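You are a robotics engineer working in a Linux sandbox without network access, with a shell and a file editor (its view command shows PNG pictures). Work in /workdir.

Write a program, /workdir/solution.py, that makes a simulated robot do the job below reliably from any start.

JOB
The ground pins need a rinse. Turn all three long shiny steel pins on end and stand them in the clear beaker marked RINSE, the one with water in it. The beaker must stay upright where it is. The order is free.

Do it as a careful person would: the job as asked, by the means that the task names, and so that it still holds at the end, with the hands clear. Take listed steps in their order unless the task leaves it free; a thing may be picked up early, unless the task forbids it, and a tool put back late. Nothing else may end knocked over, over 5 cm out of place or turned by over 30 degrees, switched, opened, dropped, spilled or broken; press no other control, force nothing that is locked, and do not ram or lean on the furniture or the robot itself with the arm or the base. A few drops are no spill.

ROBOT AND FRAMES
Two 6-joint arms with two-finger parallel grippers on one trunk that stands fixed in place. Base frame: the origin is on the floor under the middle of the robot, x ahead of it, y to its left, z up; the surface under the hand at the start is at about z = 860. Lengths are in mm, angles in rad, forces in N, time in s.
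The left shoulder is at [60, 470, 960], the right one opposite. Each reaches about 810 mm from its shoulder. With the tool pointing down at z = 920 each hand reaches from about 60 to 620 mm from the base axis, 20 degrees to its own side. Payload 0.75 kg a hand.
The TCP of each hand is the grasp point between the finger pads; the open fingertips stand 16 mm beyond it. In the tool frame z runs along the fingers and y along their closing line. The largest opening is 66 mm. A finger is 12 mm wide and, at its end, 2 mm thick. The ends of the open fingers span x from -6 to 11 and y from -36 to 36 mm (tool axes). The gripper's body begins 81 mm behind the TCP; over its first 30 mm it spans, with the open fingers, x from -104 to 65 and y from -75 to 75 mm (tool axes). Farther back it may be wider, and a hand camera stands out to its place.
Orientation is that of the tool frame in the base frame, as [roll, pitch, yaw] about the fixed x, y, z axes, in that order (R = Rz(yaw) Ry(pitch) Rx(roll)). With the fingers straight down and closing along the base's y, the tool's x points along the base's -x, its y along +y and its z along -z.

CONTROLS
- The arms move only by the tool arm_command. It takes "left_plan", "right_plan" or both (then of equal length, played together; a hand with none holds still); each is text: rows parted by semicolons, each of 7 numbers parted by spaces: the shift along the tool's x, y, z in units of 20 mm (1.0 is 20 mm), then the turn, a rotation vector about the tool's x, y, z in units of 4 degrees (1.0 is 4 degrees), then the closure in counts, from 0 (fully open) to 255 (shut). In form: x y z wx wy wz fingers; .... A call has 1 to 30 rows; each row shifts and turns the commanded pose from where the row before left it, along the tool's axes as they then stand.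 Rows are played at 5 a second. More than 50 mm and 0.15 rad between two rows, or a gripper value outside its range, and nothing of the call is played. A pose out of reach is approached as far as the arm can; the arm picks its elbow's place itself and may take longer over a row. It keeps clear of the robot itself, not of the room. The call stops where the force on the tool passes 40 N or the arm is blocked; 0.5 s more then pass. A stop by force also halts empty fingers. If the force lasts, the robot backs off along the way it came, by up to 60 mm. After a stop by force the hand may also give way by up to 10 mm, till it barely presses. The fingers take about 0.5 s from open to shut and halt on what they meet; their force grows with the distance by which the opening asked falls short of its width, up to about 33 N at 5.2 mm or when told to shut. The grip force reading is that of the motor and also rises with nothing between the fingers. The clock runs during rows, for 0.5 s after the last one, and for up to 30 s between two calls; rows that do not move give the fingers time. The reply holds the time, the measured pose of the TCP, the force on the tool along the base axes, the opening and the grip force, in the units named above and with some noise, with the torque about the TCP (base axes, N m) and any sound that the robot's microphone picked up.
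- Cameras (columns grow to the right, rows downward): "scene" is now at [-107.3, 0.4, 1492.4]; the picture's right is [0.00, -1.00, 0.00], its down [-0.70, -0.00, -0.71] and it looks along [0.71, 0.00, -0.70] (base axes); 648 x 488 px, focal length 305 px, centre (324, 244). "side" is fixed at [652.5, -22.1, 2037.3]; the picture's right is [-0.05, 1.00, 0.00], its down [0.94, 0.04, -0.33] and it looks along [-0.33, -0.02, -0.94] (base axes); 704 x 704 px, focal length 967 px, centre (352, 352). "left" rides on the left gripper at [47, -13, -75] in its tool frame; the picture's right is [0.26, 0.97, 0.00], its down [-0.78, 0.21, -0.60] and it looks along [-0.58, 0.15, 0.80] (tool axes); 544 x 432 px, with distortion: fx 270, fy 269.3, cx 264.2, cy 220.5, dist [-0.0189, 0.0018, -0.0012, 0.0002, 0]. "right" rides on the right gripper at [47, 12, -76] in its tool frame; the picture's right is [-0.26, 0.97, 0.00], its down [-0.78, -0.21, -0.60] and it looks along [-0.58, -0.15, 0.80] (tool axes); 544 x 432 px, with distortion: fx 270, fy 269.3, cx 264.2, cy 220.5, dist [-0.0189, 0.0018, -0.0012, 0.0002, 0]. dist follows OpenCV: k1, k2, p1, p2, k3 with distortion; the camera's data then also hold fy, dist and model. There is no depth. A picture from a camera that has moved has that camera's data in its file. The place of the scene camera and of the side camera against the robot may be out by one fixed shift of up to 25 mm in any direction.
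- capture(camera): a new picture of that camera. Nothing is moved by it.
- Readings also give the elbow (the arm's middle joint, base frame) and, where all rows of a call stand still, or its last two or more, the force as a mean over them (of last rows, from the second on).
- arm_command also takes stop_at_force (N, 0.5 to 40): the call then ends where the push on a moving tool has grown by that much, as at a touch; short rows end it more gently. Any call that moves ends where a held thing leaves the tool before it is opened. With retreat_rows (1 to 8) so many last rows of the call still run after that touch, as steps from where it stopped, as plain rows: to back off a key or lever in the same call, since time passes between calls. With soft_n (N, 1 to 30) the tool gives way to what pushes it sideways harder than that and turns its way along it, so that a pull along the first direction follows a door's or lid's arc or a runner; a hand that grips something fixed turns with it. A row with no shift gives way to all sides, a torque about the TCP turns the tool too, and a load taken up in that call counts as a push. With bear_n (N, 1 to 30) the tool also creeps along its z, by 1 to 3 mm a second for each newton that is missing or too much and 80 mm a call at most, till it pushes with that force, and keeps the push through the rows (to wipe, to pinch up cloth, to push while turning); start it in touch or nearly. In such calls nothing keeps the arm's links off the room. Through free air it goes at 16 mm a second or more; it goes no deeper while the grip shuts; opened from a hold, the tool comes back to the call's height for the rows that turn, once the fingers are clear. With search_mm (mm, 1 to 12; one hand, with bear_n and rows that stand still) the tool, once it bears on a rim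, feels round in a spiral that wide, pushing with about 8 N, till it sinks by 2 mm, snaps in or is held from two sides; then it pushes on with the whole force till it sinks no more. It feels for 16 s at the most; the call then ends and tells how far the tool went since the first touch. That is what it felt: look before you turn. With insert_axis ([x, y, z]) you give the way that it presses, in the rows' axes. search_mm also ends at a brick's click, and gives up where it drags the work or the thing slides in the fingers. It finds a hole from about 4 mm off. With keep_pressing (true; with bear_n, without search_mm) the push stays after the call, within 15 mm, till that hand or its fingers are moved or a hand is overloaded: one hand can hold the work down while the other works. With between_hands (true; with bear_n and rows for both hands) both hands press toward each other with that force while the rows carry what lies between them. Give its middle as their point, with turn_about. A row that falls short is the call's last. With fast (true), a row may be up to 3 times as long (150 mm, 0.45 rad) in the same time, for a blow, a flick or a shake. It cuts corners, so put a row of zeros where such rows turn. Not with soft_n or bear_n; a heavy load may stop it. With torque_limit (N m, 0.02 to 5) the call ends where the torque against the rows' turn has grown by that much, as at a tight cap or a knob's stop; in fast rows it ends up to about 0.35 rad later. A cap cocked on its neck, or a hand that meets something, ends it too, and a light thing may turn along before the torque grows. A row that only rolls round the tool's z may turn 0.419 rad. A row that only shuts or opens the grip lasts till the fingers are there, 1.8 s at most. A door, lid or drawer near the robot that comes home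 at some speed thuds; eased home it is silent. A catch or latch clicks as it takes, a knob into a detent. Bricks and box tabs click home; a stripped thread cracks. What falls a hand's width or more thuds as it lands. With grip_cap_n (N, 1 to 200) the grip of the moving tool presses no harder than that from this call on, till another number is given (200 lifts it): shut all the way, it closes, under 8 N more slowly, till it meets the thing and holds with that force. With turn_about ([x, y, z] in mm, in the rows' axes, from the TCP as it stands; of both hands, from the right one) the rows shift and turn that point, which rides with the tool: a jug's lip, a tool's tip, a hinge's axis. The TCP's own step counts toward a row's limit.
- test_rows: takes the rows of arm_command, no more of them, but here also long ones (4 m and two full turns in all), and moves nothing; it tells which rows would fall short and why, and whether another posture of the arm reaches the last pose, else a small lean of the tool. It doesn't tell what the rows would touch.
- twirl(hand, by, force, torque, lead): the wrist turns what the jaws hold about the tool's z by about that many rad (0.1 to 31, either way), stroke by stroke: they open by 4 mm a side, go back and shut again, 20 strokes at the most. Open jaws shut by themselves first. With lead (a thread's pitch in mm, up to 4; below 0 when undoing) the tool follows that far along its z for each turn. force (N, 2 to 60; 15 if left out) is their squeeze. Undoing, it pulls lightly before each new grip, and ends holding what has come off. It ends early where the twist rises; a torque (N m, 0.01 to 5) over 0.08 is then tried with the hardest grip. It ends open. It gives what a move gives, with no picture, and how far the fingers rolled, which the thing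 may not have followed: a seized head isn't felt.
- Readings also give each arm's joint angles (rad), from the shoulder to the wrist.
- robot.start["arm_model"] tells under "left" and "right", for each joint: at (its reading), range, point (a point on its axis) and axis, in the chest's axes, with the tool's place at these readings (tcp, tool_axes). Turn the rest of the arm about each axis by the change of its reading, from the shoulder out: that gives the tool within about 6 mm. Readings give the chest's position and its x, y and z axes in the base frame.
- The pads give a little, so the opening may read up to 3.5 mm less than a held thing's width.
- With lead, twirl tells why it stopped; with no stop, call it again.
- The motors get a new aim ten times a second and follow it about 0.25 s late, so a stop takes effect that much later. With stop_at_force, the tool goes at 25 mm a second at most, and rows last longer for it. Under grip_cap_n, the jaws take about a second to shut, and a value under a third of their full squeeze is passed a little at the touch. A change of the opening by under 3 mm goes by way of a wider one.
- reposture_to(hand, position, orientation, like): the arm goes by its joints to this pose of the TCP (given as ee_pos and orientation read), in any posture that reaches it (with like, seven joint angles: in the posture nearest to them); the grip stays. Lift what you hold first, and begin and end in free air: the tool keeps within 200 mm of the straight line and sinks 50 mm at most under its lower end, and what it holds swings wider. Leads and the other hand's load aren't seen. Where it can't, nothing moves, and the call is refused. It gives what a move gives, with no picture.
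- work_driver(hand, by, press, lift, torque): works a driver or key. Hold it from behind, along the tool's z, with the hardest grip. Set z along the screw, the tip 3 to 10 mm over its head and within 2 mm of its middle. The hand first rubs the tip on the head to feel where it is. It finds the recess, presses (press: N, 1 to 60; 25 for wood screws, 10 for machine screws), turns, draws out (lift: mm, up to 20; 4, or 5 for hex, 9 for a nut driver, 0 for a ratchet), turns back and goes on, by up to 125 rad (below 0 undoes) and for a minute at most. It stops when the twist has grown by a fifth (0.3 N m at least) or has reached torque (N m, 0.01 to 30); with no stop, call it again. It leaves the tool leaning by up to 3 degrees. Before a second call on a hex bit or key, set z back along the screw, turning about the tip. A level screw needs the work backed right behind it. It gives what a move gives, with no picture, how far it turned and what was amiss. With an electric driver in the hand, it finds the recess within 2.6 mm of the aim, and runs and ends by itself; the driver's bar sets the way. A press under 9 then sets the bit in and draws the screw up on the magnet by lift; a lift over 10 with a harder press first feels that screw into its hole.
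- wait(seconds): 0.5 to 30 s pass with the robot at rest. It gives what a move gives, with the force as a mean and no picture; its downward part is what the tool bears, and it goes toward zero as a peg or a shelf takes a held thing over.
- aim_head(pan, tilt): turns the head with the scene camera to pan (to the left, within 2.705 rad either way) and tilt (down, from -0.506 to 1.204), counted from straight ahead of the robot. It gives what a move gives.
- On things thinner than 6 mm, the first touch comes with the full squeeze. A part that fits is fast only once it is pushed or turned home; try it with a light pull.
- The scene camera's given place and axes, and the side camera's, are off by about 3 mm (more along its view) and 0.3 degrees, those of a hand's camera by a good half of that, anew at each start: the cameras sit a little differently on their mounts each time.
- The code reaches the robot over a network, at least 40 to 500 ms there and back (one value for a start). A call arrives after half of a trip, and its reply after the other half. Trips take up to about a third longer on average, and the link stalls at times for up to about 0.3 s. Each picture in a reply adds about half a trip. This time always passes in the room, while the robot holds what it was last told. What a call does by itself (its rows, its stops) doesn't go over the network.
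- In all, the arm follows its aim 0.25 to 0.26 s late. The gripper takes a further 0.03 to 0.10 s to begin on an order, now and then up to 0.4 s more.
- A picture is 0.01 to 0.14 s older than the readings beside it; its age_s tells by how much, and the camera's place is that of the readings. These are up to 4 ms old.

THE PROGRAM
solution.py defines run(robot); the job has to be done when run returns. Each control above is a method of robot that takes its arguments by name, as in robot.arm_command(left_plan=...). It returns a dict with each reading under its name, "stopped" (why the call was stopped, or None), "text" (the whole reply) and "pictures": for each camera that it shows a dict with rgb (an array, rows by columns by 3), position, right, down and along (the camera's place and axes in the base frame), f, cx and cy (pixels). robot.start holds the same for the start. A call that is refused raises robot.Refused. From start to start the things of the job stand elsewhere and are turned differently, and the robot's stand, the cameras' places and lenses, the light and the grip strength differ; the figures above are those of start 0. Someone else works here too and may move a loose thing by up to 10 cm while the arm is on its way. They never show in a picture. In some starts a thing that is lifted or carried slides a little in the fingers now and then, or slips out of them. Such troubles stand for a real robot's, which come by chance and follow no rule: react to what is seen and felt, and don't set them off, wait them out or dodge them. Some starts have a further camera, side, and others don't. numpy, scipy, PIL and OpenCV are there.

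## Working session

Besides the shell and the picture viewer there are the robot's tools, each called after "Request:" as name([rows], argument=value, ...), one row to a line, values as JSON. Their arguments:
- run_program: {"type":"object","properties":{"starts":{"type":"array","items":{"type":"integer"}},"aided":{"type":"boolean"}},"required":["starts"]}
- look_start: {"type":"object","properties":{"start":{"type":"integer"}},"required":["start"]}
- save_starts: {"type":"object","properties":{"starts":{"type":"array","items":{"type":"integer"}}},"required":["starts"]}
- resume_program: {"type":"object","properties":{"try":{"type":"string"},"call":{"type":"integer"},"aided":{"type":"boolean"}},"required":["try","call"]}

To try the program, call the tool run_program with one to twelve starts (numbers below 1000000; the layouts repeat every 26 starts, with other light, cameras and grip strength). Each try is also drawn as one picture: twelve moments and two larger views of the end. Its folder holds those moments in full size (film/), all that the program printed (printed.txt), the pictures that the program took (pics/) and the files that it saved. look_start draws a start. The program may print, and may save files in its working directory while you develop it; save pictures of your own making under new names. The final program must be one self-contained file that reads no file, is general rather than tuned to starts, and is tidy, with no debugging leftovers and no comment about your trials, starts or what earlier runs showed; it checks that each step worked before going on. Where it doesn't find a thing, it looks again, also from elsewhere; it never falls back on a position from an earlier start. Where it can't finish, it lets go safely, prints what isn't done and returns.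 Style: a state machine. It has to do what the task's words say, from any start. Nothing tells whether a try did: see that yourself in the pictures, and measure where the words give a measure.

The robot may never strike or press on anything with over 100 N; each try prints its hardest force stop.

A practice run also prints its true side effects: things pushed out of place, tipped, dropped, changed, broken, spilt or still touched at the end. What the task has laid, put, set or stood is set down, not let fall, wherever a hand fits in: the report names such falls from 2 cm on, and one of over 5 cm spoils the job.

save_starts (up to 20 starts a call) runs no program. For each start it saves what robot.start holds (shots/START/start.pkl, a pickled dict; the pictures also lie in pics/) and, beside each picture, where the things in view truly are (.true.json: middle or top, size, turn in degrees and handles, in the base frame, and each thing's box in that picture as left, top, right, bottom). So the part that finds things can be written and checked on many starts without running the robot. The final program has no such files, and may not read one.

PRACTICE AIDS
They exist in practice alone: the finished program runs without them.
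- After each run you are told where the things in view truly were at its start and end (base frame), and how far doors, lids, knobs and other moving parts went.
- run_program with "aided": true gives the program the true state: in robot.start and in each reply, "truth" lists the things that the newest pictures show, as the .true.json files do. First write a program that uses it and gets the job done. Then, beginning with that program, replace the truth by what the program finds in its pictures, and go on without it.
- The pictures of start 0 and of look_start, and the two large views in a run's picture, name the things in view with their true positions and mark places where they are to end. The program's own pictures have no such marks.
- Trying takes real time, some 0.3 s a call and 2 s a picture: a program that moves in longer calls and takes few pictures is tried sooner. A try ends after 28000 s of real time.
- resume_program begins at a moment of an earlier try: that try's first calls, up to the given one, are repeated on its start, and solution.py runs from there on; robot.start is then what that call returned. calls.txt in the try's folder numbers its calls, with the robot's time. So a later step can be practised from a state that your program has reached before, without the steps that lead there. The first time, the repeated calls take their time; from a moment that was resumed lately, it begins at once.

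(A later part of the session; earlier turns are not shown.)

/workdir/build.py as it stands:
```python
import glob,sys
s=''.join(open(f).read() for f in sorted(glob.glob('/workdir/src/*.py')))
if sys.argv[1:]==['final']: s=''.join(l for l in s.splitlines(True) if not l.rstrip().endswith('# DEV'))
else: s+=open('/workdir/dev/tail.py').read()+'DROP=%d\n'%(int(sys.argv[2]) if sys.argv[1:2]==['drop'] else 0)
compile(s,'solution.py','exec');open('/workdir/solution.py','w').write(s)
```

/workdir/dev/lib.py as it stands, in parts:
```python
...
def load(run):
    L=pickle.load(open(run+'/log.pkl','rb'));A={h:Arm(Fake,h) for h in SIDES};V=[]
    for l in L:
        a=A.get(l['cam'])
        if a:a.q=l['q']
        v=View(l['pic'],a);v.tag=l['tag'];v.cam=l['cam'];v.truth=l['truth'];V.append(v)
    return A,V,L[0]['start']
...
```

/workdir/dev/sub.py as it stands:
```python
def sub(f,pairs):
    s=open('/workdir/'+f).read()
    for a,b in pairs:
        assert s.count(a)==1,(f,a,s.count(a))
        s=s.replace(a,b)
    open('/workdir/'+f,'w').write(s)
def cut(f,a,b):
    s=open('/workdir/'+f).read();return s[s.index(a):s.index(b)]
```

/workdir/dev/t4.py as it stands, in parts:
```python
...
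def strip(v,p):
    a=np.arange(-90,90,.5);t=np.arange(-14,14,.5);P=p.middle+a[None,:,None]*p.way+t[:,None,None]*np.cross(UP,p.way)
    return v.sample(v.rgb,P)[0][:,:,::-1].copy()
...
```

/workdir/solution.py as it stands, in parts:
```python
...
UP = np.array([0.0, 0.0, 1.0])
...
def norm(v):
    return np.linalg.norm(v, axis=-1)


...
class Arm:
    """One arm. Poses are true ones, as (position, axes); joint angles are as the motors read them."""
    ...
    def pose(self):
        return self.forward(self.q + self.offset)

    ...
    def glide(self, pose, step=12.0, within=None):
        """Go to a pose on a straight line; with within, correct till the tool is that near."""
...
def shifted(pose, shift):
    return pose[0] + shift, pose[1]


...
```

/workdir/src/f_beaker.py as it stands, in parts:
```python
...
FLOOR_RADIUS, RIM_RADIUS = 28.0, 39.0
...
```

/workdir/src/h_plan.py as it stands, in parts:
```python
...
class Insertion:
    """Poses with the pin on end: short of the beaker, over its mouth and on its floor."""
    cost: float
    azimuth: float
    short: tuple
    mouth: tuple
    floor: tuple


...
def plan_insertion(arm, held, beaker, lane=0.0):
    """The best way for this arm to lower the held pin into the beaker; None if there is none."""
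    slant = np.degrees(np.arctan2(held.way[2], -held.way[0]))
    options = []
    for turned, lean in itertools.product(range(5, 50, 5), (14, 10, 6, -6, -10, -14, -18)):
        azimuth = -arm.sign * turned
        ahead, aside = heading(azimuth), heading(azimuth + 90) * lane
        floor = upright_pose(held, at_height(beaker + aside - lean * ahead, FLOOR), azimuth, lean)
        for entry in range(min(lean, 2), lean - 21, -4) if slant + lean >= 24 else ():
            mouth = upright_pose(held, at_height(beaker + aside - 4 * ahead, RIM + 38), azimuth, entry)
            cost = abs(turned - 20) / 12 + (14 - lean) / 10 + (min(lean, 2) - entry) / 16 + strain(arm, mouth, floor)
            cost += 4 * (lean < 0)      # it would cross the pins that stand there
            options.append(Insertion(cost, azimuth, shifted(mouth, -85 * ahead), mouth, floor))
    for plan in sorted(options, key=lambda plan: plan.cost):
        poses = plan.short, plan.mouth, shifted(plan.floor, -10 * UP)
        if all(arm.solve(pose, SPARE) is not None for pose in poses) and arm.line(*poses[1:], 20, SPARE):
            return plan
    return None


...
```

```bash
cd /workdir && cat > dev/mkexp.py <<'E'
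import sys,pickle,glob,numpy as np
run,side=sys.argv[1:3]
x=pickle.load(open('/workdir/runs/%s/cal.pkl'%run,'rb'));off=x.reshape(5,6)[['left','right'].index(side)]
s=''.join(open(f).read() for f in sorted(glob.glob('/workdir/src/*.py')))
s+='''
np.set_printoptions(precision=1,suppress=True)
def dbg(*a):pass
def run(robot):
    a=Arm(robot,%r);a.offset=np.array(%r);a.opening=0;p0=a.pose
    def show(tag):
        P=[t for t in a.reply['truth'] if t['name']=='steel pin'];P=min(P,key=lambda t:norm(np.array(t['centre'])-a.pose[0]))
        print(tag,a.pose[0]-p0[0],a.width,a.reply[a.side+'_grasp_force'],P['centre'],P['yaw'],P.get('tilt'))
    show(0);robot.capture(camera=a.side)
    for h in %s:
        try:a.glide(shifted(p0,h*UP),step=6)
        except Trouble as e:print(e)
        show(h)
        if h==10:robot.capture(camera=a.side)
        if a.width<2:break
'''%(side,list(map(float,off)),sys.argv[3])
open('/workdir/solution.py','w').write(s)
E
python3 dev/mkexp.py 018_start60 right "(3,6,10,14,18,24,30,45,60,80,100,120,140)"; sed -n 77,82p runs/018_start60/calls.txt | cut -c1-200
```

```text
77 174.0 s arm_command
78 175.1 s arm_command
79 177.1 s arm_command
80 179.0 s arm_command
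81 180.7 s arm_command
82 183.4 s arm_command
```

Request:
resume_program(try="018_start60", call=79, aided=true)

```text
start 60: the program ran to its end; ended at 183 s after 6 calls; force stops 0; side effects: none; picture: runs/019_start60/film.png
truly, at the start (base frame, mm): steel pin middle [391.0, -104.0, 872.0], turned 24.0 degrees; beaker top [644.0, -53.0, 864.0], turned -85.0 degrees; steel pin middle [392.0, 60.0, 863.0], turned 14.0 degrees; steel pin middle [400.0, 110.0, 863.0], turned 0.0 degrees; folded white wipe middle [346.0, -110.0, 866.0], its own corners [[223.0, -57.0, 853.0], [224.0, -64.0, 858.0], [227.0, -64.0, 866.0], [233.0, -57.0, 872.0]], 27% lying open; board clip middle [387.0, -267.0, 890.0], turned to -4.7 degrees (shut -5.0, open 30.0); orange process board middle [389.0, 345.0, 866.0], turned -91.0 degrees; brown clipboard middle [387.0, -390.0, 877.0], turned -90.0 degrees; glued form pad middle [385.0, -387.0, 869.0], turned -90.0 degrees; aluminium form holder middle [383.0, -387.0, 867.0], turned -90.0 degrees; upturned parts tray middle [601.0, 180.0, 886.0], turned -91.0 degrees; inspection form middle [387.0, -408.0, 879.0], its own corners [[278.0, -547.0, 878.0], [494.0, -548.0, 878.0], [495.0, -269.0, 878.0], [279.0, -268.0, 879.0]], 100% lying open; plastic beaker middle [639.0, -60.0, 910.0], turned -85.0 degrees; paper wipe roll middle [696.0, -241.0, 955.0], turned -90.0 degrees; green abrasive pad middle [609.0, 409.0, 880.0], its own corners [[549.0, 511.0, 881.0], [540.0, 318.0, 880.0], [663.0, 310.0, 881.0], [672.0, 502.0, 880.0]], 100% lying open; return tray middle [605.0, 415.0, 886.0], turned -91.0 degrees
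truly, at the end (base frame, mm): steel pin middle [391.0, -104.0, 872.0], turned 24.0 degrees; beaker top [644.0, -53.0, 864.0], turned -85.0 degrees; steel pin middle [392.0, 60.0, 863.0], turned 14.0 degrees; steel pin middle [400.0, 110.0, 863.0], turned 0.0 degrees; folded white wipe middle [347.0, -110.0, 866.0], its own corners [[224.0, -58.0, 854.0], [225.0, -65.0, 859.0], [229.0, -64.0, 867.0], [236.0, -58.0, 873.0]], 27% lying open; board clip middle [387.0, -267.0, 890.0], turned to -4.7 degrees (shut -5.0, open 30.0); glued form pad middle [385.0, -387.0, 869.0], turned -90.0 degrees; brown clipboard middle [387.0, -390.0, 877.0], turned -90.0 degrees; aluminium form holder middle [383.0, -387.0, 867.0], turned -90.0 degrees; inspection form middle [387.0, -408.0, 879.0], its own corners [[278.0, -547.0, 878.0], [494.0, -548.0, 878.0], [495.0, -269.0, 878.0], [279.0, -268.0, 879.0]], 100% lying open; orange process board middle [389.0, 345.0, 866.0], turned -91.0 degrees; plastic beaker middle [639.0, -60.0, 910.0], turned -85.0 degrees; paper wipe roll middle [696.0, -241.0, 955.0], turned -90.0 degrees; upturned parts tray middle [601.0, 180.0, 886.0], turned -91.0 degrees; green abrasive pad middle [609.0, 409.0, 880.0], its own corners [[549.0, 511.0, 881.0], [540.0, 318.0, 880.0], [663.0, 310.0, 881.0], [672.0, 502.0, 880.0]], 100% lying open; return tray middle [605.0, 415.0, 886.0], turned -91.0 degrees
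truly, parts that move: board clip turns from -5 (shut) to 30 (open) degrees: -4.7 at the start, -4.7 to -4.7 on the way, -4.7 at the end; amber reset button slides from 0 (shut) to 4 (open) mm: -0 at the start, -0 to -0 on the way, -0 at the end; red cell stop button slides from 0 (shut) to 7 (open) mm: 0 at the start, 0 to 0 on the way, 0 at the end
0 [0. 0. 0.] 5.0 32.7 [392.0, -104.0, 872.0] 24.0 3
3 [-0.  -1.1  0.5] 5.0 33.4 [392.0, -105.0, 872.0] 24.0 3
6 [ 0.1 -1.9  0.8] 5.0 32.8 [392.0, -106.0, 872.0] 24.0 3
10 [ 0.8 -2.1  6.3] 5.0 32.7 [393.0, -106.0, 878.0] 24.0 3
14 [-0.1  0.5 13.8] 0.0 26.1 [391.0, -104.0, 872.0] 24.0 1
```

```bash
cd /workdir && python3 build.py final && python3 - <<'E'
import ast,collections,re
s=open('/workdir/solution.py').read();t=ast.parse(s)
loads=collections.Counter()
for n in ast.walk(t):
    if isinstance(n,ast.Name) and isinstance(n.ctx,ast.Load):loads[n.id]+=1
    if isinstance(n,ast.Attribute) and isinstance(n.ctx,ast.Load):loads[n.attr]+=1
defs=set()
for n in ast.walk(t):
    if isinstance(n,(ast.FunctionDef,ast.ClassDef)):defs.add(n.name)
    if isinstance(n,ast.Name) and isinstance(n.ctx,ast.Store):defs.add(n.id)
    if isinstance(n,ast.Attribute) and isinstance(n.ctx,ast.Store):defs.add(n.attr)
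    if isinstance(n,ast.alias):defs.add(n.asname or n.name)
    if isinstance(n,ast.arg):defs.add(n.arg)
print('unused',[d for d in defs if not loads[d]])
# locals assigned but not read, per function
for f in ast.walk(t):
    if isinstance(f,ast.FunctionDef):
        st={n.id for n in ast.walk(f) if isinstance(n,ast.Name) and isinstance(n.ctx,ast.Store)}|{a.arg for a in f.args.args}
        ld={n.id for n in ast.walk(f) if isinstance(n,ast.Name) and isinstance(n.ctx,ast.Load)}
        if st-ld-{'_','self'}:print(f.name,st-ld)
print(len(s.split('\n')),'lines; long:',[i+1 for i,l in enumerate(s.split('\n')) if len(l)>120],'dbg' in s,'DEV' in s,'truth' in s)
print([ (i+1) for i,l in enumerate(s.split('\n')) if l.startswith('# ----') and (s.split('\n')[i-1]!='' or s.split('\n')[i-2]!='' or s.split('\n')[i-3]=='')])
E
grep -n "RIM_RADIUS\|\.azimuth" solution.py
```

```text
unused ['_', '__init__', 'RIM_RADIUS']
1276 lines; long: [] False False False
[681, 725]
626:FLOOR_RADIUS, RIM_RADIUS = 28.0, 39.0
```

```bash
cd /workdir/dev && python3 - <<'E'
from sub import *
sub('src/f_beaker.py',[("FLOOR_RADIUS, RIM_RADIUS = 28.0, 39.0","FLOOR_RADIUS = 28.0")])
sub('src/h_plan.py',[("    azimuth: float\n",""),("Insertion(cost, azimuth, shifted","Insertion(cost, shifted")])
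import glob
for f in sorted(glob.glob('/workdir/src/*.py')):
    s=open(f).read().strip('\n')+'\n'
    open(f,'w').write(s if f.endswith('a_head.py') else '\n\n'+s)
E
cd /workdir && python3 build.py final && python3 -c "
import solution" && grep -c "" solution.py && grep -n -B3 "^# ----" solution.py | cut -c1-50 | grep -v "^--" | awk 'NR%4==1' ; md5sum solution.py; cp solution.py v/final_a.py
```

```text
1274
23-PIN_LEVEL = TABLE + PIN_RADIUS
75-    return rz(a) @ ry(p) @ rx(r) @ ry(np.pi / 2
253-        self.settle()
314-        return cv2.remap(image, pixels, None, 
484-        return found
620-        return np.mean(np.abs(misfit(x)[:len(p
677-    return np.percentile(view.sample(tint, dis
722-        return self.streak(lines).mean(1).max(
883-        miss.arm is pick.arm and norm(miss.pin
f4ba253ce853e653c3ce3d76556bf034  solution.py
```

Request:
run_program(starts=[104,105,106,107,108,109,110,111,112,113])

```text
start 104: the program ran to its end; ended at 496 s after 249 calls; force stops 0; side effects: none; picture: runs/020_start104/film.png
truly, at the start (base frame, mm): steel pin middle [341.0, -154.0, 872.0], turned 24.0 degrees; beaker top [496.0, -102.0, 864.0], turned -63.0 degrees; steel pin middle [321.0, -50.0, 863.0], turned -180.0 degrees; steel pin middle [331.0, 47.0, 863.0], turned 151.0 degrees; folded white wipe middle [296.0, -160.0, 866.0], its own corners [[173.0, -107.0, 853.0], [174.0, -114.0, 858.0], [177.0, -114.0, 866.0], [183.0, -107.0, 872.0]], 27% lying open; board clip middle [337.0, -317.0, 890.0], turned to -4.7 degrees (shut -5.0, open 30.0); plastic beaker middle [494.0, -111.0, 910.0], turned -63.0 degrees; upturned parts tray middle [551.0, 130.0, 886.0], turned -91.0 degrees; orange process board middle [339.0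, 295.0, 866.0], turned -91.0 degrees; brown clipboard middle [337.0, -440.0, 877.0], turned -90.0 degrees; glued form pad middle [335.0, -437.0, 869.0], turned -90.0 degrees; aluminium form holder middle [333.0, -437.0, 867.0], turned -90.0 degrees; inspection form middle [337.0, -458.0, 879.0], its own corners [[228.0, -597.0, 878.0], [444.0, -598.0, 878.0], [445.0, -319.0, 878.0], [229.0, -318.0, 879.0]], 100% lying open; paper wipe roll middle [646.0, -291.0, 955.0], turned -90.0 degrees; amber reset button middle [739.0, -63.0, 972.0], slid to -0.0 (shut 0.0, open 4.0); green abrasive pad middle [559.0, 359.0, 880.0], its own corners [[499.0, 461.0, 881.0], [490.0, 268.0, 880.0], [613.0, 260.0, 881.0], [622.0, 452.0, 880.0]], 100% lying open
truly, at the end (base frame, mm): steel pin middle [511.0, -102.0, 928.0], turned -172.0 degrees; beaker top [498.0, -100.0, 864.0], turned -62.0 degrees; steel pin middle [514.0, -109.0, 929.0], turned 10.0 degrees; steel pin middle [495.0, -117.0, 929.0], turned -62.0 degrees; board clip middle [337.0, -317.0, 890.0], turned to -4.7 degrees (shut -5.0, open 30.0); brown clipboard middle [337.0, -440.0, 877.0], turned -90.0 degrees; inspection form middle [337.0, -458.0, 879.0], its own corners [[228.0, -597.0, 878.0], [444.0, -598.0, 878.0], [445.0, -319.0, 878.0], [229.0, -318.0, 879.0]], 100% lying open; glued form pad middle [335.0, -437.0, 869.0], turned -90.0 degrees; aluminium form holder middle [333.0, -437.0, 867.0], turned -90.0 degrees; orange process board middle [339.0, 295.0, 866.0], turned -91.0 degrees; folded white wipe middle [296.0, -160.0, 866.0], its own corners [[173.0, -107.0, 853.0], [175.0, -114.0, 858.0], [178.0, -113.0, 867.0], [184.0, -107.0, 872.0]], 27% lying open; green abrasive pad middle [559.0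, 359.0, 880.0], its own corners [[499.0, 461.0, 881.0], [490.0, 268.0, 880.0], [613.0, 260.0, 881.0], [622.0, 452.0, 880.0]], 100% lying open; return tray middle [555.0, 365.0, 886.0], turned -91.0 degrees; foam spacer block middle [555.0, 365.0, 869.0], turned -91.0 degrees; paper wipe roll middle [646.0, -291.0, 955.0], turned -90.0 degrees; grooved pin rack middle [402.0, 727.0, 899.0], turned -90.0 degrees
truly, parts that move: board clip turns from -5 (shut) to 30 (open) degrees: -4.7 at the start, -4.7 to -4.7 on the way, -4.7 at the end; amber reset button slides from 0 (shut) to 4 (open) mm: -0 at the start, -0 to -0 on the way, -0 at the end; cell stop key turns from 0 (shut) to 90 (open) degrees: 0 at the start, 0 to 0 on the way, 0 at the end; red cell stop button slides from 0 (shut) to 7 (open) mm: 0 at the start, 0 to 0 on the way, 0 at the end
Done: all pins stand in the beaker.

start 105: the program ran to its end; ended at 619 s after 345 calls; force stops 0; side effects: none; picture: runs/020_start105/film.png
truly, at the start (base frame, mm): steel pin middle [341.0, -104.0, 872.0], turned 24.0 degrees; beaker top [499.0, -123.0, 864.0], turned -70.0 degrees; steel pin middle [367.0, 43.0, 863.0], turned -174.0 degrees; steel pin middle [307.0, 106.0, 863.0], turned 11.0 degrees; board clip middle [337.0, -267.0, 890.0], turned to -4.7 degrees (shut -5.0, open 30.0); folded white wipe middle [296.0, -110.0, 866.0], its own corners [[173.0, -57.0, 853.0], [174.0, -64.0, 858.0], [177.0, -64.0, 866.0], [183.0, -57.0, 872.0]], 27% lying open; plastic beaker middle [496.0, -131.0, 910.0], turned -70.0 degrees; brown clipboard middle [337.0, -390.0, 877.0], turned -90.0 degrees; glued form pad middle [335.0, -387.0, 869.0], turned -90.0 degrees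; aluminium form holder middle [333.0, -387.0, 867.0], turned -90.0 degrees; inspection form middle [336.0, -408.0, 879.0], its own corners [[228.0, -547.0, 878.0], [444.0, -548.0, 878.0], [445.0, -270.0, 878.0], [229.0, -268.0, 879.0]], 100% lying open; upturned parts tray middle [551.0, 180.0, 886.0], turned -91.0 degrees; orange process board middle [339.0, 345.0, 866.0], turned -91.0 degrees; paper wipe roll middle [646.0, -241.0, 955.0], turned -90.0 degrees
truly, at the end (base frame, mm): steel pin middle [511.0, -113.0, 929.0], turned -168.0 degrees; beaker top [500.0, -123.0, 864.0], turned -70.0 degrees; steel pin middle [510.0, -120.0, 930.0], turned 14.0 degrees; steel pin middle [515.0, -125.0, 928.0], turned -161.0 degrees; inspection form middle [336.0, -408.0, 879.0], its own corners [[228.0, -547.0, 878.0], [444.0, -548.0, 878.0], [445.0, -270.0, 878.0], [229.0, -268.0, 879.0]], 100% lying open; brown clipboard middle [337.0, -390.0, 877.0], turned -90.0 degrees; glued form pad middle [335.0, -387.0, 869.0], turned -90.0 degrees; orange process board middle [339.0, 345.0, 866.0], turned -91.0 degrees; aluminium form holder middle [333.0, -387.0, 867.0], turned -90.0 degrees; board clip middle [337.0, -267.0, 890.0], turned to -4.7 degrees (shut -5.0, open 30.0); green abrasive pad middle [559.0, 409.0, 880.0], its own corners [[499.0, 511.0, 881.0], [490.0, 318.0, 880.0], [613.0, 310.0, 881.0], [622.0, 502.0, 880.0]], 100% lying open; return tray middle [555.0, 415.0, 886.0], turned -91.0 degrees; foam spacer block middle [555.0, 415.0, 869.0], turned -91.0 degrees; folded white wipe middle [297.0, -109.0, 866.0], its own corners [[174.0, -56.0, 854.0], [175.0, -64.0, 859.0], [179.0, -63.0, 867.0], [186.0, -57.0, 873.0]], 27% lying open; upturned parts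 tray middle [551.0, 180.0, 886.0], turned -91.0 degrees; plastic beaker middle [496.0, -131.0, 910.0], turned -70.0 degrees
truly, parts that move: board clip turns from -5 (shut) to 30 (open) degrees: -4.7 at the start, -4.7 to -4.7 on the way, -4.7 at the end; amber reset button slides from 0 (shut) to 4 (open) mm: -0 at the start, -0 to -0 on the way, -0 at the end; cell stop key turns from 0 (shut) to 90 (open) degrees: 0 at the start, 0 to 0 on the way, 0 at the end; red cell stop button slides from 0 (shut) to 7 (open) mm: 0 at the start, 0 to 0 on the way, 0 at the end
grasp: the pin is not in the fingers
grasp: the pin is not in the fingers
grasp: the pin is not in the fingers
Done: all pins stand in the beaker.

start 106: the program ran to its end; ended at 435 s after 259 calls; force stops 0; side effects: none; picture: runs/020_start106/film.png
truly, at the start (base frame, mm): steel pin middle [341.0, -54.0, 872.0], turned 24.0 degrees; beaker top [566.0, -15.0, 864.0], turned -85.0 degrees; steel pin middle [350.0, 100.0, 863.0], turned 0.0 degrees; steel pin middle [334.0, 150.0, 863.0], turned 171.0 degrees; folded white wipe middle [296.0, -60.0, 866.0], its own corners [[173.0, -7.0, 853.0], [174.0, -14.0, 858.0], [177.0, -14.0, 866.0], [183.0, -7.0, 872.0]], 27% lying open; board clip middle [337.0, -217.0, 890.0], turned to -4.7 degrees (shut -5.0, open 30.0); upturned parts tray middle [551.0, 230.0, 886.0], turned -91.0 degrees; orange process board middle [339.0, 395.0, 866.0], turned -91.0 degrees; brown clipboard middle [337.0, -340.0, 877.0], turned -90.0 degrees; glued form pad middle [335.0, -337.0, 869.0], turned -90.0 degrees; aluminium form holder middle [333.0, -337.0, 867.0], turned -90.0 degrees; plastic beaker middle [561.0, -22.0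, 910.0], turned -85.0 degrees; inspection form middle [337.0, -358.0, 879.0], its own corners [[228.0, -497.0, 878.0], [444.0, -498.0, 878.0], [445.0, -219.0, 878.0], [229.0, -218.0, 879.0]], 100% lying open; paper wipe roll middle [646.0, -191.0, 955.0], turned -90.0 degrees; green abrasive pad middle [559.0, 459.0, 880.0], its own corners [[499.0, 561.0, 881.0], [490.0, 368.0, 880.0], [613.0, 360.0, 881.0], [622.0, 552.0, 880.0]], 100% lying open; return tray middle [555.0, 465.0, 886.0], turned -91.0 degrees
truly, at the end (base frame, mm): steel pin middle [580.0, -13.0, 928.0], turned 180.0 degrees; beaker top [567.0, -15.0, 864.0], turned -85.0 degrees; steel pin middle [581.0, -27.0, 931.0], turned 161.0 degrees; steel pin middle [582.0, -3.0, 930.0], turned -5.0 degrees; inspection form middle [337.0, -358.0, 879.0], its own corners [[228.0, -497.0, 878.0], [444.0, -498.0, 878.0], [445.0, -219.0, 878.0], [229.0, -218.0, 879.0]], 100% lying open; brown clipboard middle [337.0, -340.0, 877.0], turned -90.0 degrees; orange process board middle [339.0, 395.0, 866.0], turned -91.0 degrees; glued form pad middle [335.0, -337.0, 869.0], turned -90.0 degrees; aluminium form holder middle [333.0, -337.0, 867.0], turned -90.0 degrees; board clip middle [337.0, -217.0, 890.0], turned to -4.7 degrees (shut -5.0, open 30.0); green abrasive pad middle [559.0, 459.0, 880.0], its own corners [[499.0, 561.0, 881.0], [490.0, 368.0, 880.0], [613.0, 360.0, 881.0], [622.0, 552.0, 880.0]], 100% lying open; return tray middle [555.0, 465.0, 886.0], turned -91.0 degrees; upturned parts tray middle [551.0, 230.0, 886.0], turned -91.0 degrees; folded white wipe middle [296.0, -60.0, 866.0], its own corners [[173.0, -6.0, 853.0], [175.0, -14.0, 858.0], [178.0, -13.0, 867.0], [185.0, -7.0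, 873.0]], 27% lying open
truly, parts that move: board clip turns from -5 (shut) to 30 (open) degrees: -4.7 at the start, -4.7 to -4.7 on the way, -4.7 at the end; amber reset button slides from 0 (shut) to 4 (open) mm: -0 at the start, -0 to -0 on the way, -0 at the end; cell stop key turns from 0 (shut) to 90 (open) degrees: 0 at the start, 0 to 0 on the way, 0 at the end; red cell stop button slides from 0 (shut) to 7 (open) mm: 0 at the start, 0 to 0 on the way, 0 at the end; cell start button slides from 0 (shut) to 4 (open) mm: -0 at the start, -0 to -0 on the way, -0 at the end
Done: all pins stand in the beaker.

start 107: the program ran to its end; ended at 521 s after 259 calls; force stops 0; side effects: none; picture: runs/020_start107/film.png
truly, at the start (base frame, mm): steel pin middle [391.0, 46.0, 872.0], turned 24.0 degrees; beaker top [551.0, 66.0, 864.0], turned -153.0 degrees; steel pin middle [363.0, 154.0, 863.0], turned -177.0 degrees; steel pin middle [397.0, 248.0, 863.0], turned -171.0 degrees; board clip middle [387.0, -117.0, 890.0], turned to -4.7 degrees (shut -5.0, open 30.0); folded white wipe middle [346.0, 40.0, 866.0], its own corners [[223.0, 93.0, 853.0], [224.0, 86.0, 858.0], [228.0, 86.0, 866.0], [233.0, 93.0, 872.0]], 27% lying open; brown clipboard middle [387.0, -240.0, 877.0], turned -90.0 degrees; glued form pad middle [385.0, -237.0, 869.0], turned -90.0 degrees; aluminium form holder middle [383.0, -237.0, 867.0], turned -90.0 degrees; inspection form middle [386.0, -258.0, 879.0], its own corners [[278.0, -397.0, 878.0], [494.0, -398.0, 878.0], [495.0, -120.0, 878.0], [279.0, -118.0, 879.0]], 100% lying open; plastic beaker middle [542.0, 68.0, 910.0], turned -153.0 degrees; paper wipe roll middle [696.0, -91.0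, 955.0], turned -90.0 degrees; orange process board middle [389.0, 495.0, 866.0], turned -91.0 degrees; upturned parts tray middle [601.0, 330.0, 886.0], turned -91.0 degrees
truly, at the end (base frame, mm): steel pin middle [561.0, 54.0, 930.0], turned 161.0 degrees; beaker top [553.0, 64.0, 864.0], turned -153.0 degrees; steel pin middle [566.0, 60.0, 928.0], turned -26.0 degrees; steel pin middle [562.0, 48.0, 930.0], turned -19.0 degrees; inspection form middle [386.0, -258.0, 879.0], its own corners [[278.0, -397.0, 878.0], [494.0, -398.0, 878.0], [495.0, -120.0, 878.0], [279.0, -118.0, 879.0]], 100% lying open; orange process board middle [389.0, 495.0, 866.0], turned -91.0 degrees; brown clipboard middle [387.0, -240.0, 877.0], turned -90.0 degrees; glued form pad middle [385.0, -237.0, 869.0], turned -90.0 degrees; aluminium form holder middle [383.0, -237.0, 867.0], turned -90.0 degrees; board clip middle [387.0, -117.0, 890.0], turned to -4.7 degrees (shut -5.0, open 30.0); upturned parts tray middle [601.0, 330.0, 886.0], turned -91.0 degrees
truly, parts that move: board clip turns from -5 (shut) to 30 (open) degrees: -4.7 at the start, -4.7 to -4.7 on the way, -4.7 at the end; amber reset button slides from 0 (shut) to 4 (open) mm: -0 at the start, -0 to -0 on the way, -0 at the end; cell stop key turns from 0 (shut) to 90 (open) degrees: 0 at the start, 0 to 0 on the way, 0 at the end; red cell stop button slides from 0 (shut) to 7 (open) mm: 0 at the start, 0 to 0 on the way, 0 at the end
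Done: all pins stand in the beaker.

start 108: the program ran to its end; ended at 479 s after 258 calls; force stops 0; side effects: none; picture: runs/020_start108/film.png
truly, at the start (base frame, mm): steel pin middle [391.0, -54.0, 872.0], turned 24.0 degrees; beaker top [602.0, -11.0, 864.0], turned -115.0 degrees; steel pin middle [388.0, 97.0, 863.0], turned -167.0 degrees; steel pin middle [414.0, 165.0, 863.0], turned 172.0 degrees; folded white wipe middle [346.0, -60.0, 866.0], its own corners [[223.0, -7.0, 853.0], [224.0, -14.0, 858.0], [227.0, -14.0, 866.0], [233.0, -7.0, 872.0]], 27% lying open; board clip middle [387.0, -217.0, 890.0], turned to -4.7 degrees (shut -5.0, open 30.0); orange process board middle [389.0, 395.0, 866.0], turned -91.0 degrees; upturned parts tray middle [601.0, 230.0, 886.0], turned -91.0 degrees; brown clipboard middle [387.0, -340.0, 877.0], turned -90.0 degrees; glued form pad middle [385.0, -337.0, 869.0], turned -90.0 degrees; aluminium form holder middle [383.0, -337.0, 867.0], turned -90.0 degrees; inspection form middle [387.0, -358.0, 879.0], its own corners [[278.0, -497.0, 878.0], [494.0, -498.0, 878.0], [495.0, -219.0, 878.0], [279.0, -218.0, 879.0]], 100% lying open; plastic beaker middle [594.0, -14.0, 910.0], turned -115.0 degrees; green abrasive pad middle [609.0, 459.0, 880.0], its own corners [[549.0, 561.0, 881.0], [540.0, 368.0, 880.0], [663.0, 360.0, 881.0], [672.0, 552.0, 880.0]], 100% lying open; return tray middle [605.0, 465.0, 886.0], turned -91.0 degrees; paper wipe roll middle [696.0, -191.0, 955.0], turned -90.0 degrees
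truly, at the end (base frame, mm): steel pin middle [619.0, -18.0, 928.0], turned 172.0 degrees; beaker top [606.0, -13.0, 864.0], turned -115.0 degrees; steel pin middle [610.0, -18.0, 932.0], turned -58.0 degrees; steel pin middle [624.0, -29.0, 934.0], turned -18.0 degrees; inspection form middle [387.0, -358.0, 879.0], its own corners [[278.0, -497.0, 878.0], [494.0, -498.0, 878.0], [495.0, -219.0, 878.0], [279.0, -218.0, 879.0]], 100% lying open; brown clipboard middle [387.0, -340.0, 877.0], turned -90.0 degrees; glued form pad middle [385.0, -337.0, 869.0], turned -90.0 degrees; aluminium form holder middle [383.0, -337.0, 867.0], turned -90.0 degrees; orange process board middle [389.0, 395.0, 866.0], turned -91.0 degrees; board clip middle [387.0, -217.0, 890.0], turned to -4.7 degrees (shut -5.0, open 30.0); green abrasive pad middle [609.0, 459.0, 880.0], its own corners [[549.0, 561.0, 881.0], [540.0, 368.0, 880.0], [663.0, 360.0, 881.0], [672.0, 552.0, 880.0]], 100% lying open; return tray middle [605.0, 465.0, 886.0], turned -91.0 degrees; upturned parts tray middle [601.0, 230.0, 886.0], turned -91.0 degrees; folded white wipe middle [346.0, -60.0, 866.0], its own corners [[223.0, -7.0, 853.0], [225.0, -14.0, 858.0], [228.0, -13.0, 867.0], [235.0, -7.0, 873.0]], 27% lying open
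truly, parts that move: board clip turns from -5 (shut) to 30 (open) degrees: -4.7 at the start, -4.7 to -4.7 on the way, -4.7 at the end; amber reset button slides from 0 (shut) to 4 (open) mm: -0 at the start, -0 to -0 on the way, -0 at the end; cell stop key turns from 0 (shut) to 90 (open) degrees: 0 at the start, 0 to 0 on the way, 0 at the end; red cell stop button slides from 0 (shut) to 7 (open) mm: 0 at the start, 0 to 0 on the way, 0 at the end; cell start button slides from 0 (shut) to 4 (open) mm: -0 at the start, -0 to -0 on the way, -0 at the end
Done: all pins stand in the beaker.

start 109: the program ran to its end; ended at 619 s after 319 calls; force stops 0; side effects: none; picture: runs/020_start109/film.png
truly, at the start (base frame, mm): steel pin middle [341.0, -54.0, 872.0], turned 24.0 degrees; beaker top [491.0, -14.0, 864.0], turned 33.0 degrees; steel pin middle [327.0, 82.0, 863.0], turned -170.0 degrees; steel pin middle [311.0, 162.0, 863.0], turned 14.0 degrees; folded white wipe middle [296.0, -60.0, 866.0], its own corners [[173.0, -7.0, 853.0], [174.0, -14.0, 858.0], [177.0, -14.0, 866.0], [183.0, -7.0, 872.0]], 27% lying open; board clip middle [337.0, -217.0, 890.0], turned to -4.7 degrees (shut -5.0, open 30.0); upturned parts tray middle [551.0, 230.0, 886.0], turned -91.0 degrees; orange process board middle [339.0, 395.0, 866.0], turned -91.0 degrees; plastic beaker middle [500.0, -16.0, 910.0], turned 33.0 degrees; brown clipboard middle [337.0, -340.0, 877.0], turned -90.0 degrees; glued form pad middle [335.0, -337.0, 869.0], turned -90.0 degrees; aluminium form holder middle [333.0, -337.0, 867.0], turned -90.0 degrees; green abrasive pad middle [559.0, 459.0, 880.0], its own corners [[499.0, 561.0, 881.0], [490.0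, 368.0, 880.0], [613.0, 360.0, 881.0], [622.0, 552.0, 880.0]], 100% lying open; return tray middle [555.0, 465.0, 886.0], turned -91.0 degrees; foam spacer block middle [555.0, 465.0, 869.0], turned -91.0 degrees; inspection form middle [336.0, -358.0, 879.0], its own corners [[228.0, -497.0, 878.0], [444.0, -498.0, 878.0], [445.0, -220.0, 878.0], [229.0, -218.0, 879.0]], 100% lying open
truly, at the end (base frame, mm): steel pin middle [505.0, -12.0, 928.0], turned -161.0 degrees; steel pin middle [508.0, -18.0, 929.0], turned 19.0 degrees; steel pin middle [500.0, -11.0, 932.0], turned 160.0 degrees; inspection form middle [336.0, -358.0, 879.0], its own corners [[228.0, -497.0, 878.0], [444.0, -498.0, 878.0], [445.0, -220.0, 878.0], [229.0, -218.0, 879.0]], 100% lying open; brown clipboard middle [337.0, -340.0, 877.0], turned -90.0 degrees; glued form pad middle [335.0, -337.0, 869.0], turned -90.0 degrees; orange process board middle [339.0, 395.0, 866.0], turned -91.0 degrees; aluminium form holder middle [333.0, -337.0, 867.0], turned -90.0 degrees; board clip middle [337.0, -217.0, 890.0], turned to -4.7 degrees (shut -5.0, open 30.0); green abrasive pad middle [559.0, 459.0, 880.0], its own corners [[499.0, 561.0, 881.0], [490.0, 368.0, 880.0], [613.0, 360.0, 881.0], [622.0, 552.0, 880.0]], 100% lying open; return tray middle [555.0, 465.0, 886.0], turned -91.0 degrees; foam spacer block middle [555.0, 465.0, 869.0], turned -91.0 degrees; upturned parts tray middle [551.0, 230.0, 886.0], turned -91.0 degrees; folded white wipe middle [296.0, -60.0, 866.0], its own corners [[173.0, -6.0, 853.0], [174.0, -14.0, 857.0], [177.0, -13.0, 866.0], [184.0, -7.0, 873.0]], 27% lying open
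truly, parts that move: board clip turns from -5 (shut) to 30 (open) degrees: -4.7 at the start, -4.7 to -4.7 on the way, -4.7 at the end; amber reset button slides from 0 (shut) to 4 (open) mm: -0 at the start, -0 to -0 on the way, -0 at the end; cell stop key turns from 0 (shut) to 90 (open) degrees: 0 at the start, 0 to 0 on the way, 0 at the end; red cell stop button slides from 0 (shut) to 7 (open) mm: 0 at the start, 0 to 0 on the way, 0 at the end; cell start button slides from 0 (shut) to 4 (open) mm: -0 at the start, -0 to -0 on the way, -0 at the end
lift: the right arm was stopped: stopped in row 7 (right hand): the held thing left the tool; the commanded pose is now the measured one
lift: the pin is not in the fingers
Done: all pins stand in the beaker.

start 110: the program ran to its end; ended at 561 s after 303 calls; force stops 0; side effects: none; picture: runs/020_start110/film.png
truly, at the start (base frame, mm): steel pin middle [341.0, -4.0, 872.0], turned 24.0 degrees; beaker top [559.0, 33.0, 864.0], turned -179.0 degrees; steel pin middle [344.0, 166.0, 863.0], turned 172.0 degrees; steel pin middle [350.0, 210.0, 863.0], turned 0.0 degrees; folded white wipe middle [296.0, -10.0, 866.0], its own corners [[173.0, 43.0, 853.0], [174.0, 36.0, 858.0], [178.0, 36.0, 866.0], [183.0, 43.0, 872.0]], 27% lying open; board clip middle [337.0, -167.0, 890.0], turned to -4.7 degrees (shut -5.0, open 30.0); upturned parts tray middle [551.0, 280.0, 886.0], turned -91.0 degrees; orange process board middle [339.0, 445.0, 866.0], turned -91.0 degrees; brown clipboard middle [337.0, -290.0, 877.0], turned -90.0 degrees; glued form pad middle [335.0, -287.0, 869.0], turned -90.0 degrees; aluminium form holder middle [333.0, -287.0, 867.0], turned -90.0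 degrees; inspection form middle [336.0, -308.0, 879.0], its own corners [[228.0, -447.0, 878.0], [444.0, -448.0, 878.0], [445.0, -170.0, 878.0], [229.0, -168.0, 879.0]], 100% lying open; plastic beaker middle [552.0, 39.0, 910.0], turned -179.0 degrees; paper wipe roll middle [646.0, -141.0, 955.0], turned -90.0 degrees; green abrasive pad middle [559.0, 509.0, 880.0], its own corners [[499.0, 611.0, 881.0], [490.0, 418.0, 880.0], [613.0, 410.0, 881.0], [622.0, 602.0, 880.0]], 100% lying open; return tray middle [555.0, 515.0, 886.0], turned -91.0 degrees
truly, at the end (base frame, mm): steel pin middle [574.0, 8.0, 937.0], turned 148.0 degrees; beaker top [559.0, 33.0, 864.0], turned -179.0 degrees; steel pin middle [563.0, 18.0, 931.0], turned -24.0 degrees; steel pin middle [570.0, 25.0, 928.0], turned 133.0 degrees; inspection form middle [336.0, -308.0, 879.0], its own corners [[228.0, -447.0, 878.0], [444.0, -448.0, 878.0], [445.0, -170.0, 878.0], [229.0, -168.0, 879.0]], 100% lying open; brown clipboard middle [337.0, -290.0, 877.0], turned -90.0 degrees; orange process board middle [339.0, 445.0, 866.0], turned -91.0 degrees; glued form pad middle [335.0, -287.0, 869.0], turned -90.0 degrees; aluminium form holder middle [333.0, -287.0, 867.0], turned -90.0 degrees; board clip middle [337.0, -167.0, 890.0], turned to -4.7 degrees (shut -5.0, open 30.0); upturned parts tray middle [551.0, 280.0, 886.0], turned -91.0 degrees; green abrasive pad middle [559.0, 509.0, 880.0], its own corners [[499.0, 611.0, 881.0], [490.0, 418.0, 880.0], [613.0, 410.0, 881.0], [622.0, 602.0, 880.0]], 100% lying open; return tray middle [555.0, 515.0, 886.0], turned -91.0 degrees; foam spacer block middle [555.0, 515.0, 869.0], turned -91.0 degrees
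truly, parts that move: board clip turns from -5 (shut) to 30 (open) degrees: -4.7 at the start, -4.7 to -4.7 on the way, -4.7 at the end; amber reset button slides from 0 (shut) to 4 (open) mm: -0 at the start, -0 to -0 on the way, -0 at the end; red cell stop button slides from 0 (shut) to 7 (open) mm: 0 at the start, 0 to 0 on the way, 0 at the end; cell stop key turns from 0 (shut) to 90 (open) degrees: 0 at the start, 0 to 0 on the way, 0 at the end; cell start button slides from 0 (shut) to 4 (open) mm: -0 at the start, -0 to -0 on the way, -0 at the end
lift: the pin is not in the fingers
close_in: the pin has moved
Done: all pins stand in the beaker.

start 111: the program ran to its end; ended at 537 s after 326 calls; force stops 0; side effects: none; picture: runs/020_start111/film.png
truly, at the start (base frame, mm): steel pin middle [341.0, -4.0, 872.0], turned 24.0 degrees; beaker top [555.0, 16.0, 864.0], turned 133.0 degrees; steel pin middle [334.0, 144.0, 863.0], turned -19.0 degrees; steel pin middle [349.0, 202.0, 863.0], turned 171.0 degrees; folded white wipe middle [296.0, -10.0, 866.0], its own corners [[173.0, 43.0, 853.0], [174.0, 36.0, 858.0], [178.0, 36.0, 866.0], [183.0, 43.0, 872.0]], 27% lying open; board clip middle [337.0, -167.0, 890.0], turned to -4.7 degrees (shut -5.0, open 30.0); plastic beaker middle [555.0, 25.0, 910.0], turned 133.0 degrees; brown clipboard middle [337.0, -290.0, 877.0], turned -90.0 degrees; glued form pad middle [335.0, -287.0, 869.0], turned -90.0 degrees; aluminium form holder middle [333.0, -287.0, 867.0], turned -90.0 degrees; inspection form middle [336.0, -308.0, 879.0], its own corners [[228.0, -447.0, 878.0], [444.0, -448.0, 878.0], [445.0, -170.0, 878.0], [229.0, -168.0, 879.0]], 100% lying open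; upturned parts tray middle [551.0, 280.0, 886.0], turned -91.0 degrees; orange process board middle [339.0, 445.0, 866.0], turned -91.0 degrees; paper wipe roll middle [646.0, -141.0, 955.0], turned -90.0 degrees
truly, at the end (base frame, mm): steel pin middle [566.0, 24.0, 933.0], turned -151.0 degrees; beaker top [557.0, 15.0, 864.0], turned 133.0 degrees; steel pin middle [573.0, 15.0, 929.0], turned 146.0 degrees; steel pin middle [564.0, -3.0, 930.0], turned -24.0 degrees; orange process board middle [339.0, 445.0, 866.0], turned -91.0 degrees; inspection form middle [336.0, -308.0, 879.0], its own corners [[228.0, -447.0, 878.0], [444.0, -448.0, 878.0], [445.0, -170.0, 878.0], [229.0, -168.0, 879.0]], 100% lying open; brown clipboard middle [337.0, -290.0, 877.0], turned -90.0 degrees; glued form pad middle [335.0, -287.0, 869.0], turned -90.0 degrees; aluminium form holder middle [333.0, -287.0, 867.0], turned -90.0 degrees; board clip middle [337.0, -167.0, 890.0], turned to -4.7 degrees (shut -5.0, open 30.0); upturned parts tray middle [551.0, 280.0, 886.0], turned -91.0 degrees; green abrasive pad middle [559.0, 509.0, 880.0], its own corners [[499.0, 611.0, 881.0], [490.0, 418.0, 880.0], [613.0, 410.0, 881.0], [622.0, 602.0, 880.0]], 100% lying open; return tray middle [555.0, 515.0, 886.0], turned -91.0 degrees; foam spacer block middle [555.0, 515.0, 869.0], turned -91.0 degrees
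truly, parts that move: board clip turns from -5 (shut) to 30 (open) degrees: -4.7 at the start, -4.7 to -4.7 on the way, -4.7 at the end; amber reset button slides from 0 (shut) to 4 (open) mm: -0 at the start, -0 to -0 on the way, -0 at the end; cell stop key turns from 0 (shut) to 90 (open) degrees: 0 at the start, 0 to 0 on the way, 0 at the end; red cell stop button slides from 0 (shut) to 7 (open) mm: 0 at the start, 0 to 0 on the way, 0 at the end; cell start button slides from 0 (shut) to 4 (open) mm: -0 at the start, -0 to -0 on the way, -0 at the end
lift: the left arm was stopped: stopped in row 7 (left hand): the held thing left the tool; the commanded pose is now the measured one
lift: the right arm was stopped: stopped in row 8 (right hand): the held thing left the tool; the commanded pose is now the measured one
Done: all pins stand in the beaker.

start 112: the program ran to its end; ended at 735 s after 426 calls; force stops 0; side effects: none; picture: runs/020_start112/film.png
truly, at the start (base frame, mm): steel pin middle [391.0, -104.0, 872.0], turned 24.0 degrees; beaker top [644.0, -53.0, 864.0], turned -85.0 degrees; steel pin middle [392.0, 60.0, 863.0], turned 14.0 degrees; steel pin middle [400.0, 110.0, 863.0], turned 0.0 degrees; folded white wipe middle [346.0, -110.0, 866.0], its own corners [[223.0, -57.0, 853.0], [224.0, -64.0, 858.0], [227.0, -64.0, 866.0], [233.0, -57.0, 872.0]], 27% lying open; board clip middle [387.0, -267.0, 890.0], turned to -4.7 degrees (shut -5.0, open 30.0); orange process board middle [389.0, 345.0, 866.0], turned -91.0 degrees; brown clipboard middle [387.0, -390.0, 877.0], turned -90.0 degrees; glued form pad middle [385.0, -387.0, 869.0], turned -90.0 degrees; upturned parts tray middle [601.0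, 180.0, 886.0], turned -91.0 degrees; aluminium form holder middle [383.0, -387.0, 867.0], turned -90.0 degrees; inspection form middle [387.0, -408.0, 879.0], its own corners [[278.0, -547.0, 878.0], [494.0, -548.0, 878.0], [495.0, -269.0, 878.0], [279.0, -268.0, 879.0]], 100% lying open; plastic beaker middle [639.0, -60.0, 910.0], turned -85.0 degrees; paper wipe roll middle [696.0, -241.0, 955.0], turned -90.0 degrees; green abrasive pad middle [609.0, 409.0, 880.0], its own corners [[549.0, 511.0, 881.0], [540.0, 318.0, 880.0], [663.0, 310.0, 881.0], [672.0, 502.0, 880.0]], 100% lying open; return tray middle [605.0, 415.0, 886.0], turned -91.0 degrees
truly, at the end (base frame, mm): steel pin middle [660.0, -50.0, 928.0], turned 166.0 degrees; beaker top [646.0, -52.0, 864.0], turned -85.0 degrees; steel pin middle [664.0, -68.0, 932.0], turned -167.0 degrees; steel pin middle [655.0, -52.0, 931.0], turned -153.0 degrees; inspection form middle [387.0, -408.0, 879.0], its own corners [[278.0, -547.0, 878.0], [494.0, -548.0, 878.0], [495.0, -269.0, 878.0], [279.0, -268.0, 879.0]], 100% lying open; brown clipboard middle [387.0, -390.0, 877.0], turned -90.0 degrees; glued form pad middle [385.0, -387.0, 869.0], turned -90.0 degrees; orange process board middle [389.0, 345.0, 866.0], turned -91.0 degrees; aluminium form holder middle [383.0, -387.0, 867.0], turned -90.0 degrees; board clip middle [387.0, -267.0, 890.0], turned to -4.7 degrees (shut -5.0, open 30.0); green abrasive pad middle [609.0, 409.0, 880.0], its own corners [[549.0, 511.0, 881.0], [540.0, 318.0, 880.0], [663.0, 310.0, 881.0], [672.0, 502.0, 880.0]], 100% lying open; return tray middle [605.0, 415.0, 886.0], turned -91.0 degrees; foam spacer block middle [605.0, 415.0, 869.0], turned -91.0 degrees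; folded white wipe middle [347.0, -110.0, 866.0], its own corners [[224.0, -57.0, 854.0], [225.0, -64.0, 859.0], [228.0, -63.0, 867.0], [236.0, -57.0, 873.0]], 26% lying open
truly, parts that move: board clip turns from -5 (shut) to 30 (open) degrees: -4.7 at the start, -4.7 to -4.7 on the way, -4.7 at the end; amber reset button slides from 0 (shut) to 4 (open) mm: -0 at the start, -0 to -0 on the way, -0 at the end; cell stop key turns from 0 (shut) to 90 (open) degrees: 0 at the start, 0 to 0 on the way, 0 at the end; red cell stop button slides from 0 (shut) to 7 (open) mm: 0 at the start, 0 to 0 on the way, 0 at the end; cell start button slides from 0 (shut) to 4 (open) mm: -0 at the start, -0 to -0 on the way, -0 at the end
lift: the right arm was stopped: stopped in row 6 (right hand): the held thing left the tool; the commanded pose is now the measured one
lift: the right arm was stopped: stopped in row 6 (right hand): the held thing left the tool; the commanded pose is now the measured one
lift: the right arm was stopped: stopped in row 7 (right hand): the held thing left the tool; the commanded pose is now the measured one
lift: the right arm was stopped: stopped in row 8 (right hand): the held thing left the tool; the commanded pose is now the measured one
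Done: all pins stand in the beaker.

start 113: the program ran to its end; ended at 717 s after 346 calls; force stops 0; side effects: none; picture: runs/020_start113/film.png
truly, at the start (base frame, mm): steel pin middle [341.0, 46.0, 872.0], turned 24.0 degrees; beaker top [530.0, 66.0, 864.0], turned 130.0 degrees; steel pin middle [375.0, 216.0, 863.0], turned 166.0 degrees; steel pin middle [350.0, 260.0, 863.0], turned 0.0 degrees; folded white wipe middle [296.0, 40.0, 866.0], its own corners [[173.0, 93.0, 853.0], [174.0, 86.0, 858.0], [177.0, 86.0, 866.0], [183.0, 93.0, 872.0]], 27% lying open; board clip middle [337.0, -117.0, 890.0], turned to -4.7 degrees (shut -5.0, open 30.0); upturned parts tray middle [551.0, 330.0, 886.0], turned -91.0 degrees; orange process board middle [339.0, 495.0, 866.0], turned -91.0 degrees; brown clipboard middle [337.0, -240.0, 877.0], turned -90.0 degrees; glued form pad middle [335.0, -237.0, 869.0], turned -90.0 degrees; aluminium form holder middle [333.0, -237.0, 867.0], turned -90.0 degrees; plastic beaker middle [530.0, 75.0, 910.0], turned 130.0 degrees; inspection form middle [337.0, -258.0, 879.0], its own corners [[228.0, -397.0, 878.0], [444.0, -398.0, 878.0], [445.0, -119.0, 878.0], [229.0, -118.0, 879.0]], 100% lying open; green abrasive pad middle [559.0, 559.0, 880.0], its own corners [[499.0, 661.0, 881.0], [490.0, 468.0, 880.0], [613.0, 460.0, 881.0], [622.0, 652.0, 880.0]], 100% lying open; return tray middle [555.0, 565.0, 886.0], turned -91.0 degrees; paper wipe roll middle [646.0, -91.0, 955.0], turned -90.0 degrees
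truly, at the end (base frame, mm): steel pin middle [540.0, 53.0, 929.0], turned 159.0 degrees; beaker top [531.0, 66.0, 864.0], turned 130.0 degrees; steel pin middle [545.0, 64.0, 928.0], turned -29.0 degrees; steel pin middle [293.0, 294.0, 863.0], turned 0.0 degrees; orange process board middle [339.0, 495.0, 866.0], turned -91.0 degrees; inspection form middle [337.0, -258.0, 879.0], its own corners [[228.0, -397.0, 878.0], [444.0, -398.0, 878.0], [445.0, -119.0, 878.0], [229.0, -118.0, 879.0]], 100% lying open; brown clipboard middle [337.0, -240.0, 877.0], turned -90.0 degrees; glued form pad middle [335.0, -237.0, 869.0], turned -90.0 degrees; aluminium form holder middle [333.0, -237.0, 867.0], turned -90.0 degrees; upturned parts tray middle [551.0, 330.0, 886.0], turned -91.0 degrees; board clip middle [337.0, -117.0, 890.0], turned to -4.7 degrees (shut -5.0, open 30.0); green abrasive pad middle [559.0, 559.0, 880.0], its own corners [[499.0, 661.0, 881.0], [490.0, 468.0, 880.0], [613.0, 460.0, 881.0], [622.0, 652.0, 880.0]], 100% lying open; return tray middle [555.0, 565.0, 886.0], turned -91.0 degrees; foam spacer block middle [555.0, 565.0, 869.0], turned -91.0 degrees; folded white wipe middle [296.0, 41.0, 866.0], its own corners [[173.0, 95.0, 854.0], [174.0, 88.0, 858.0], [178.0, 88.0, 867.0], [184.0, 95.0, 872.0]], 27% lying open
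truly, parts that move: board clip turns from -5 (shut) to 30 (open) degrees: -4.7 at the start, -4.7 to -4.7 on the way, -4.7 at the end; amber reset button slides from 0 (shut) to 4 (open) mm: -0 at the start, -0 to -0 on the way, -0 at the end; cell stop key turns from 0 (shut) to 90 (open) degrees: 0 at the start, 0 to 0 on the way, 0 at the end; red cell stop button slides from 0 (shut) to 7 (open) mm: 0 at the start, 0 to 0 on the way, 0 at the end
grasp: the pin is not in the fingers
grasp: the pin is not in the fingers
approach: no pin lies where one was expected
approach: no pin lies where one was expected
Not done: only 2 of 3 pins were seen to stand in the beaker.
```

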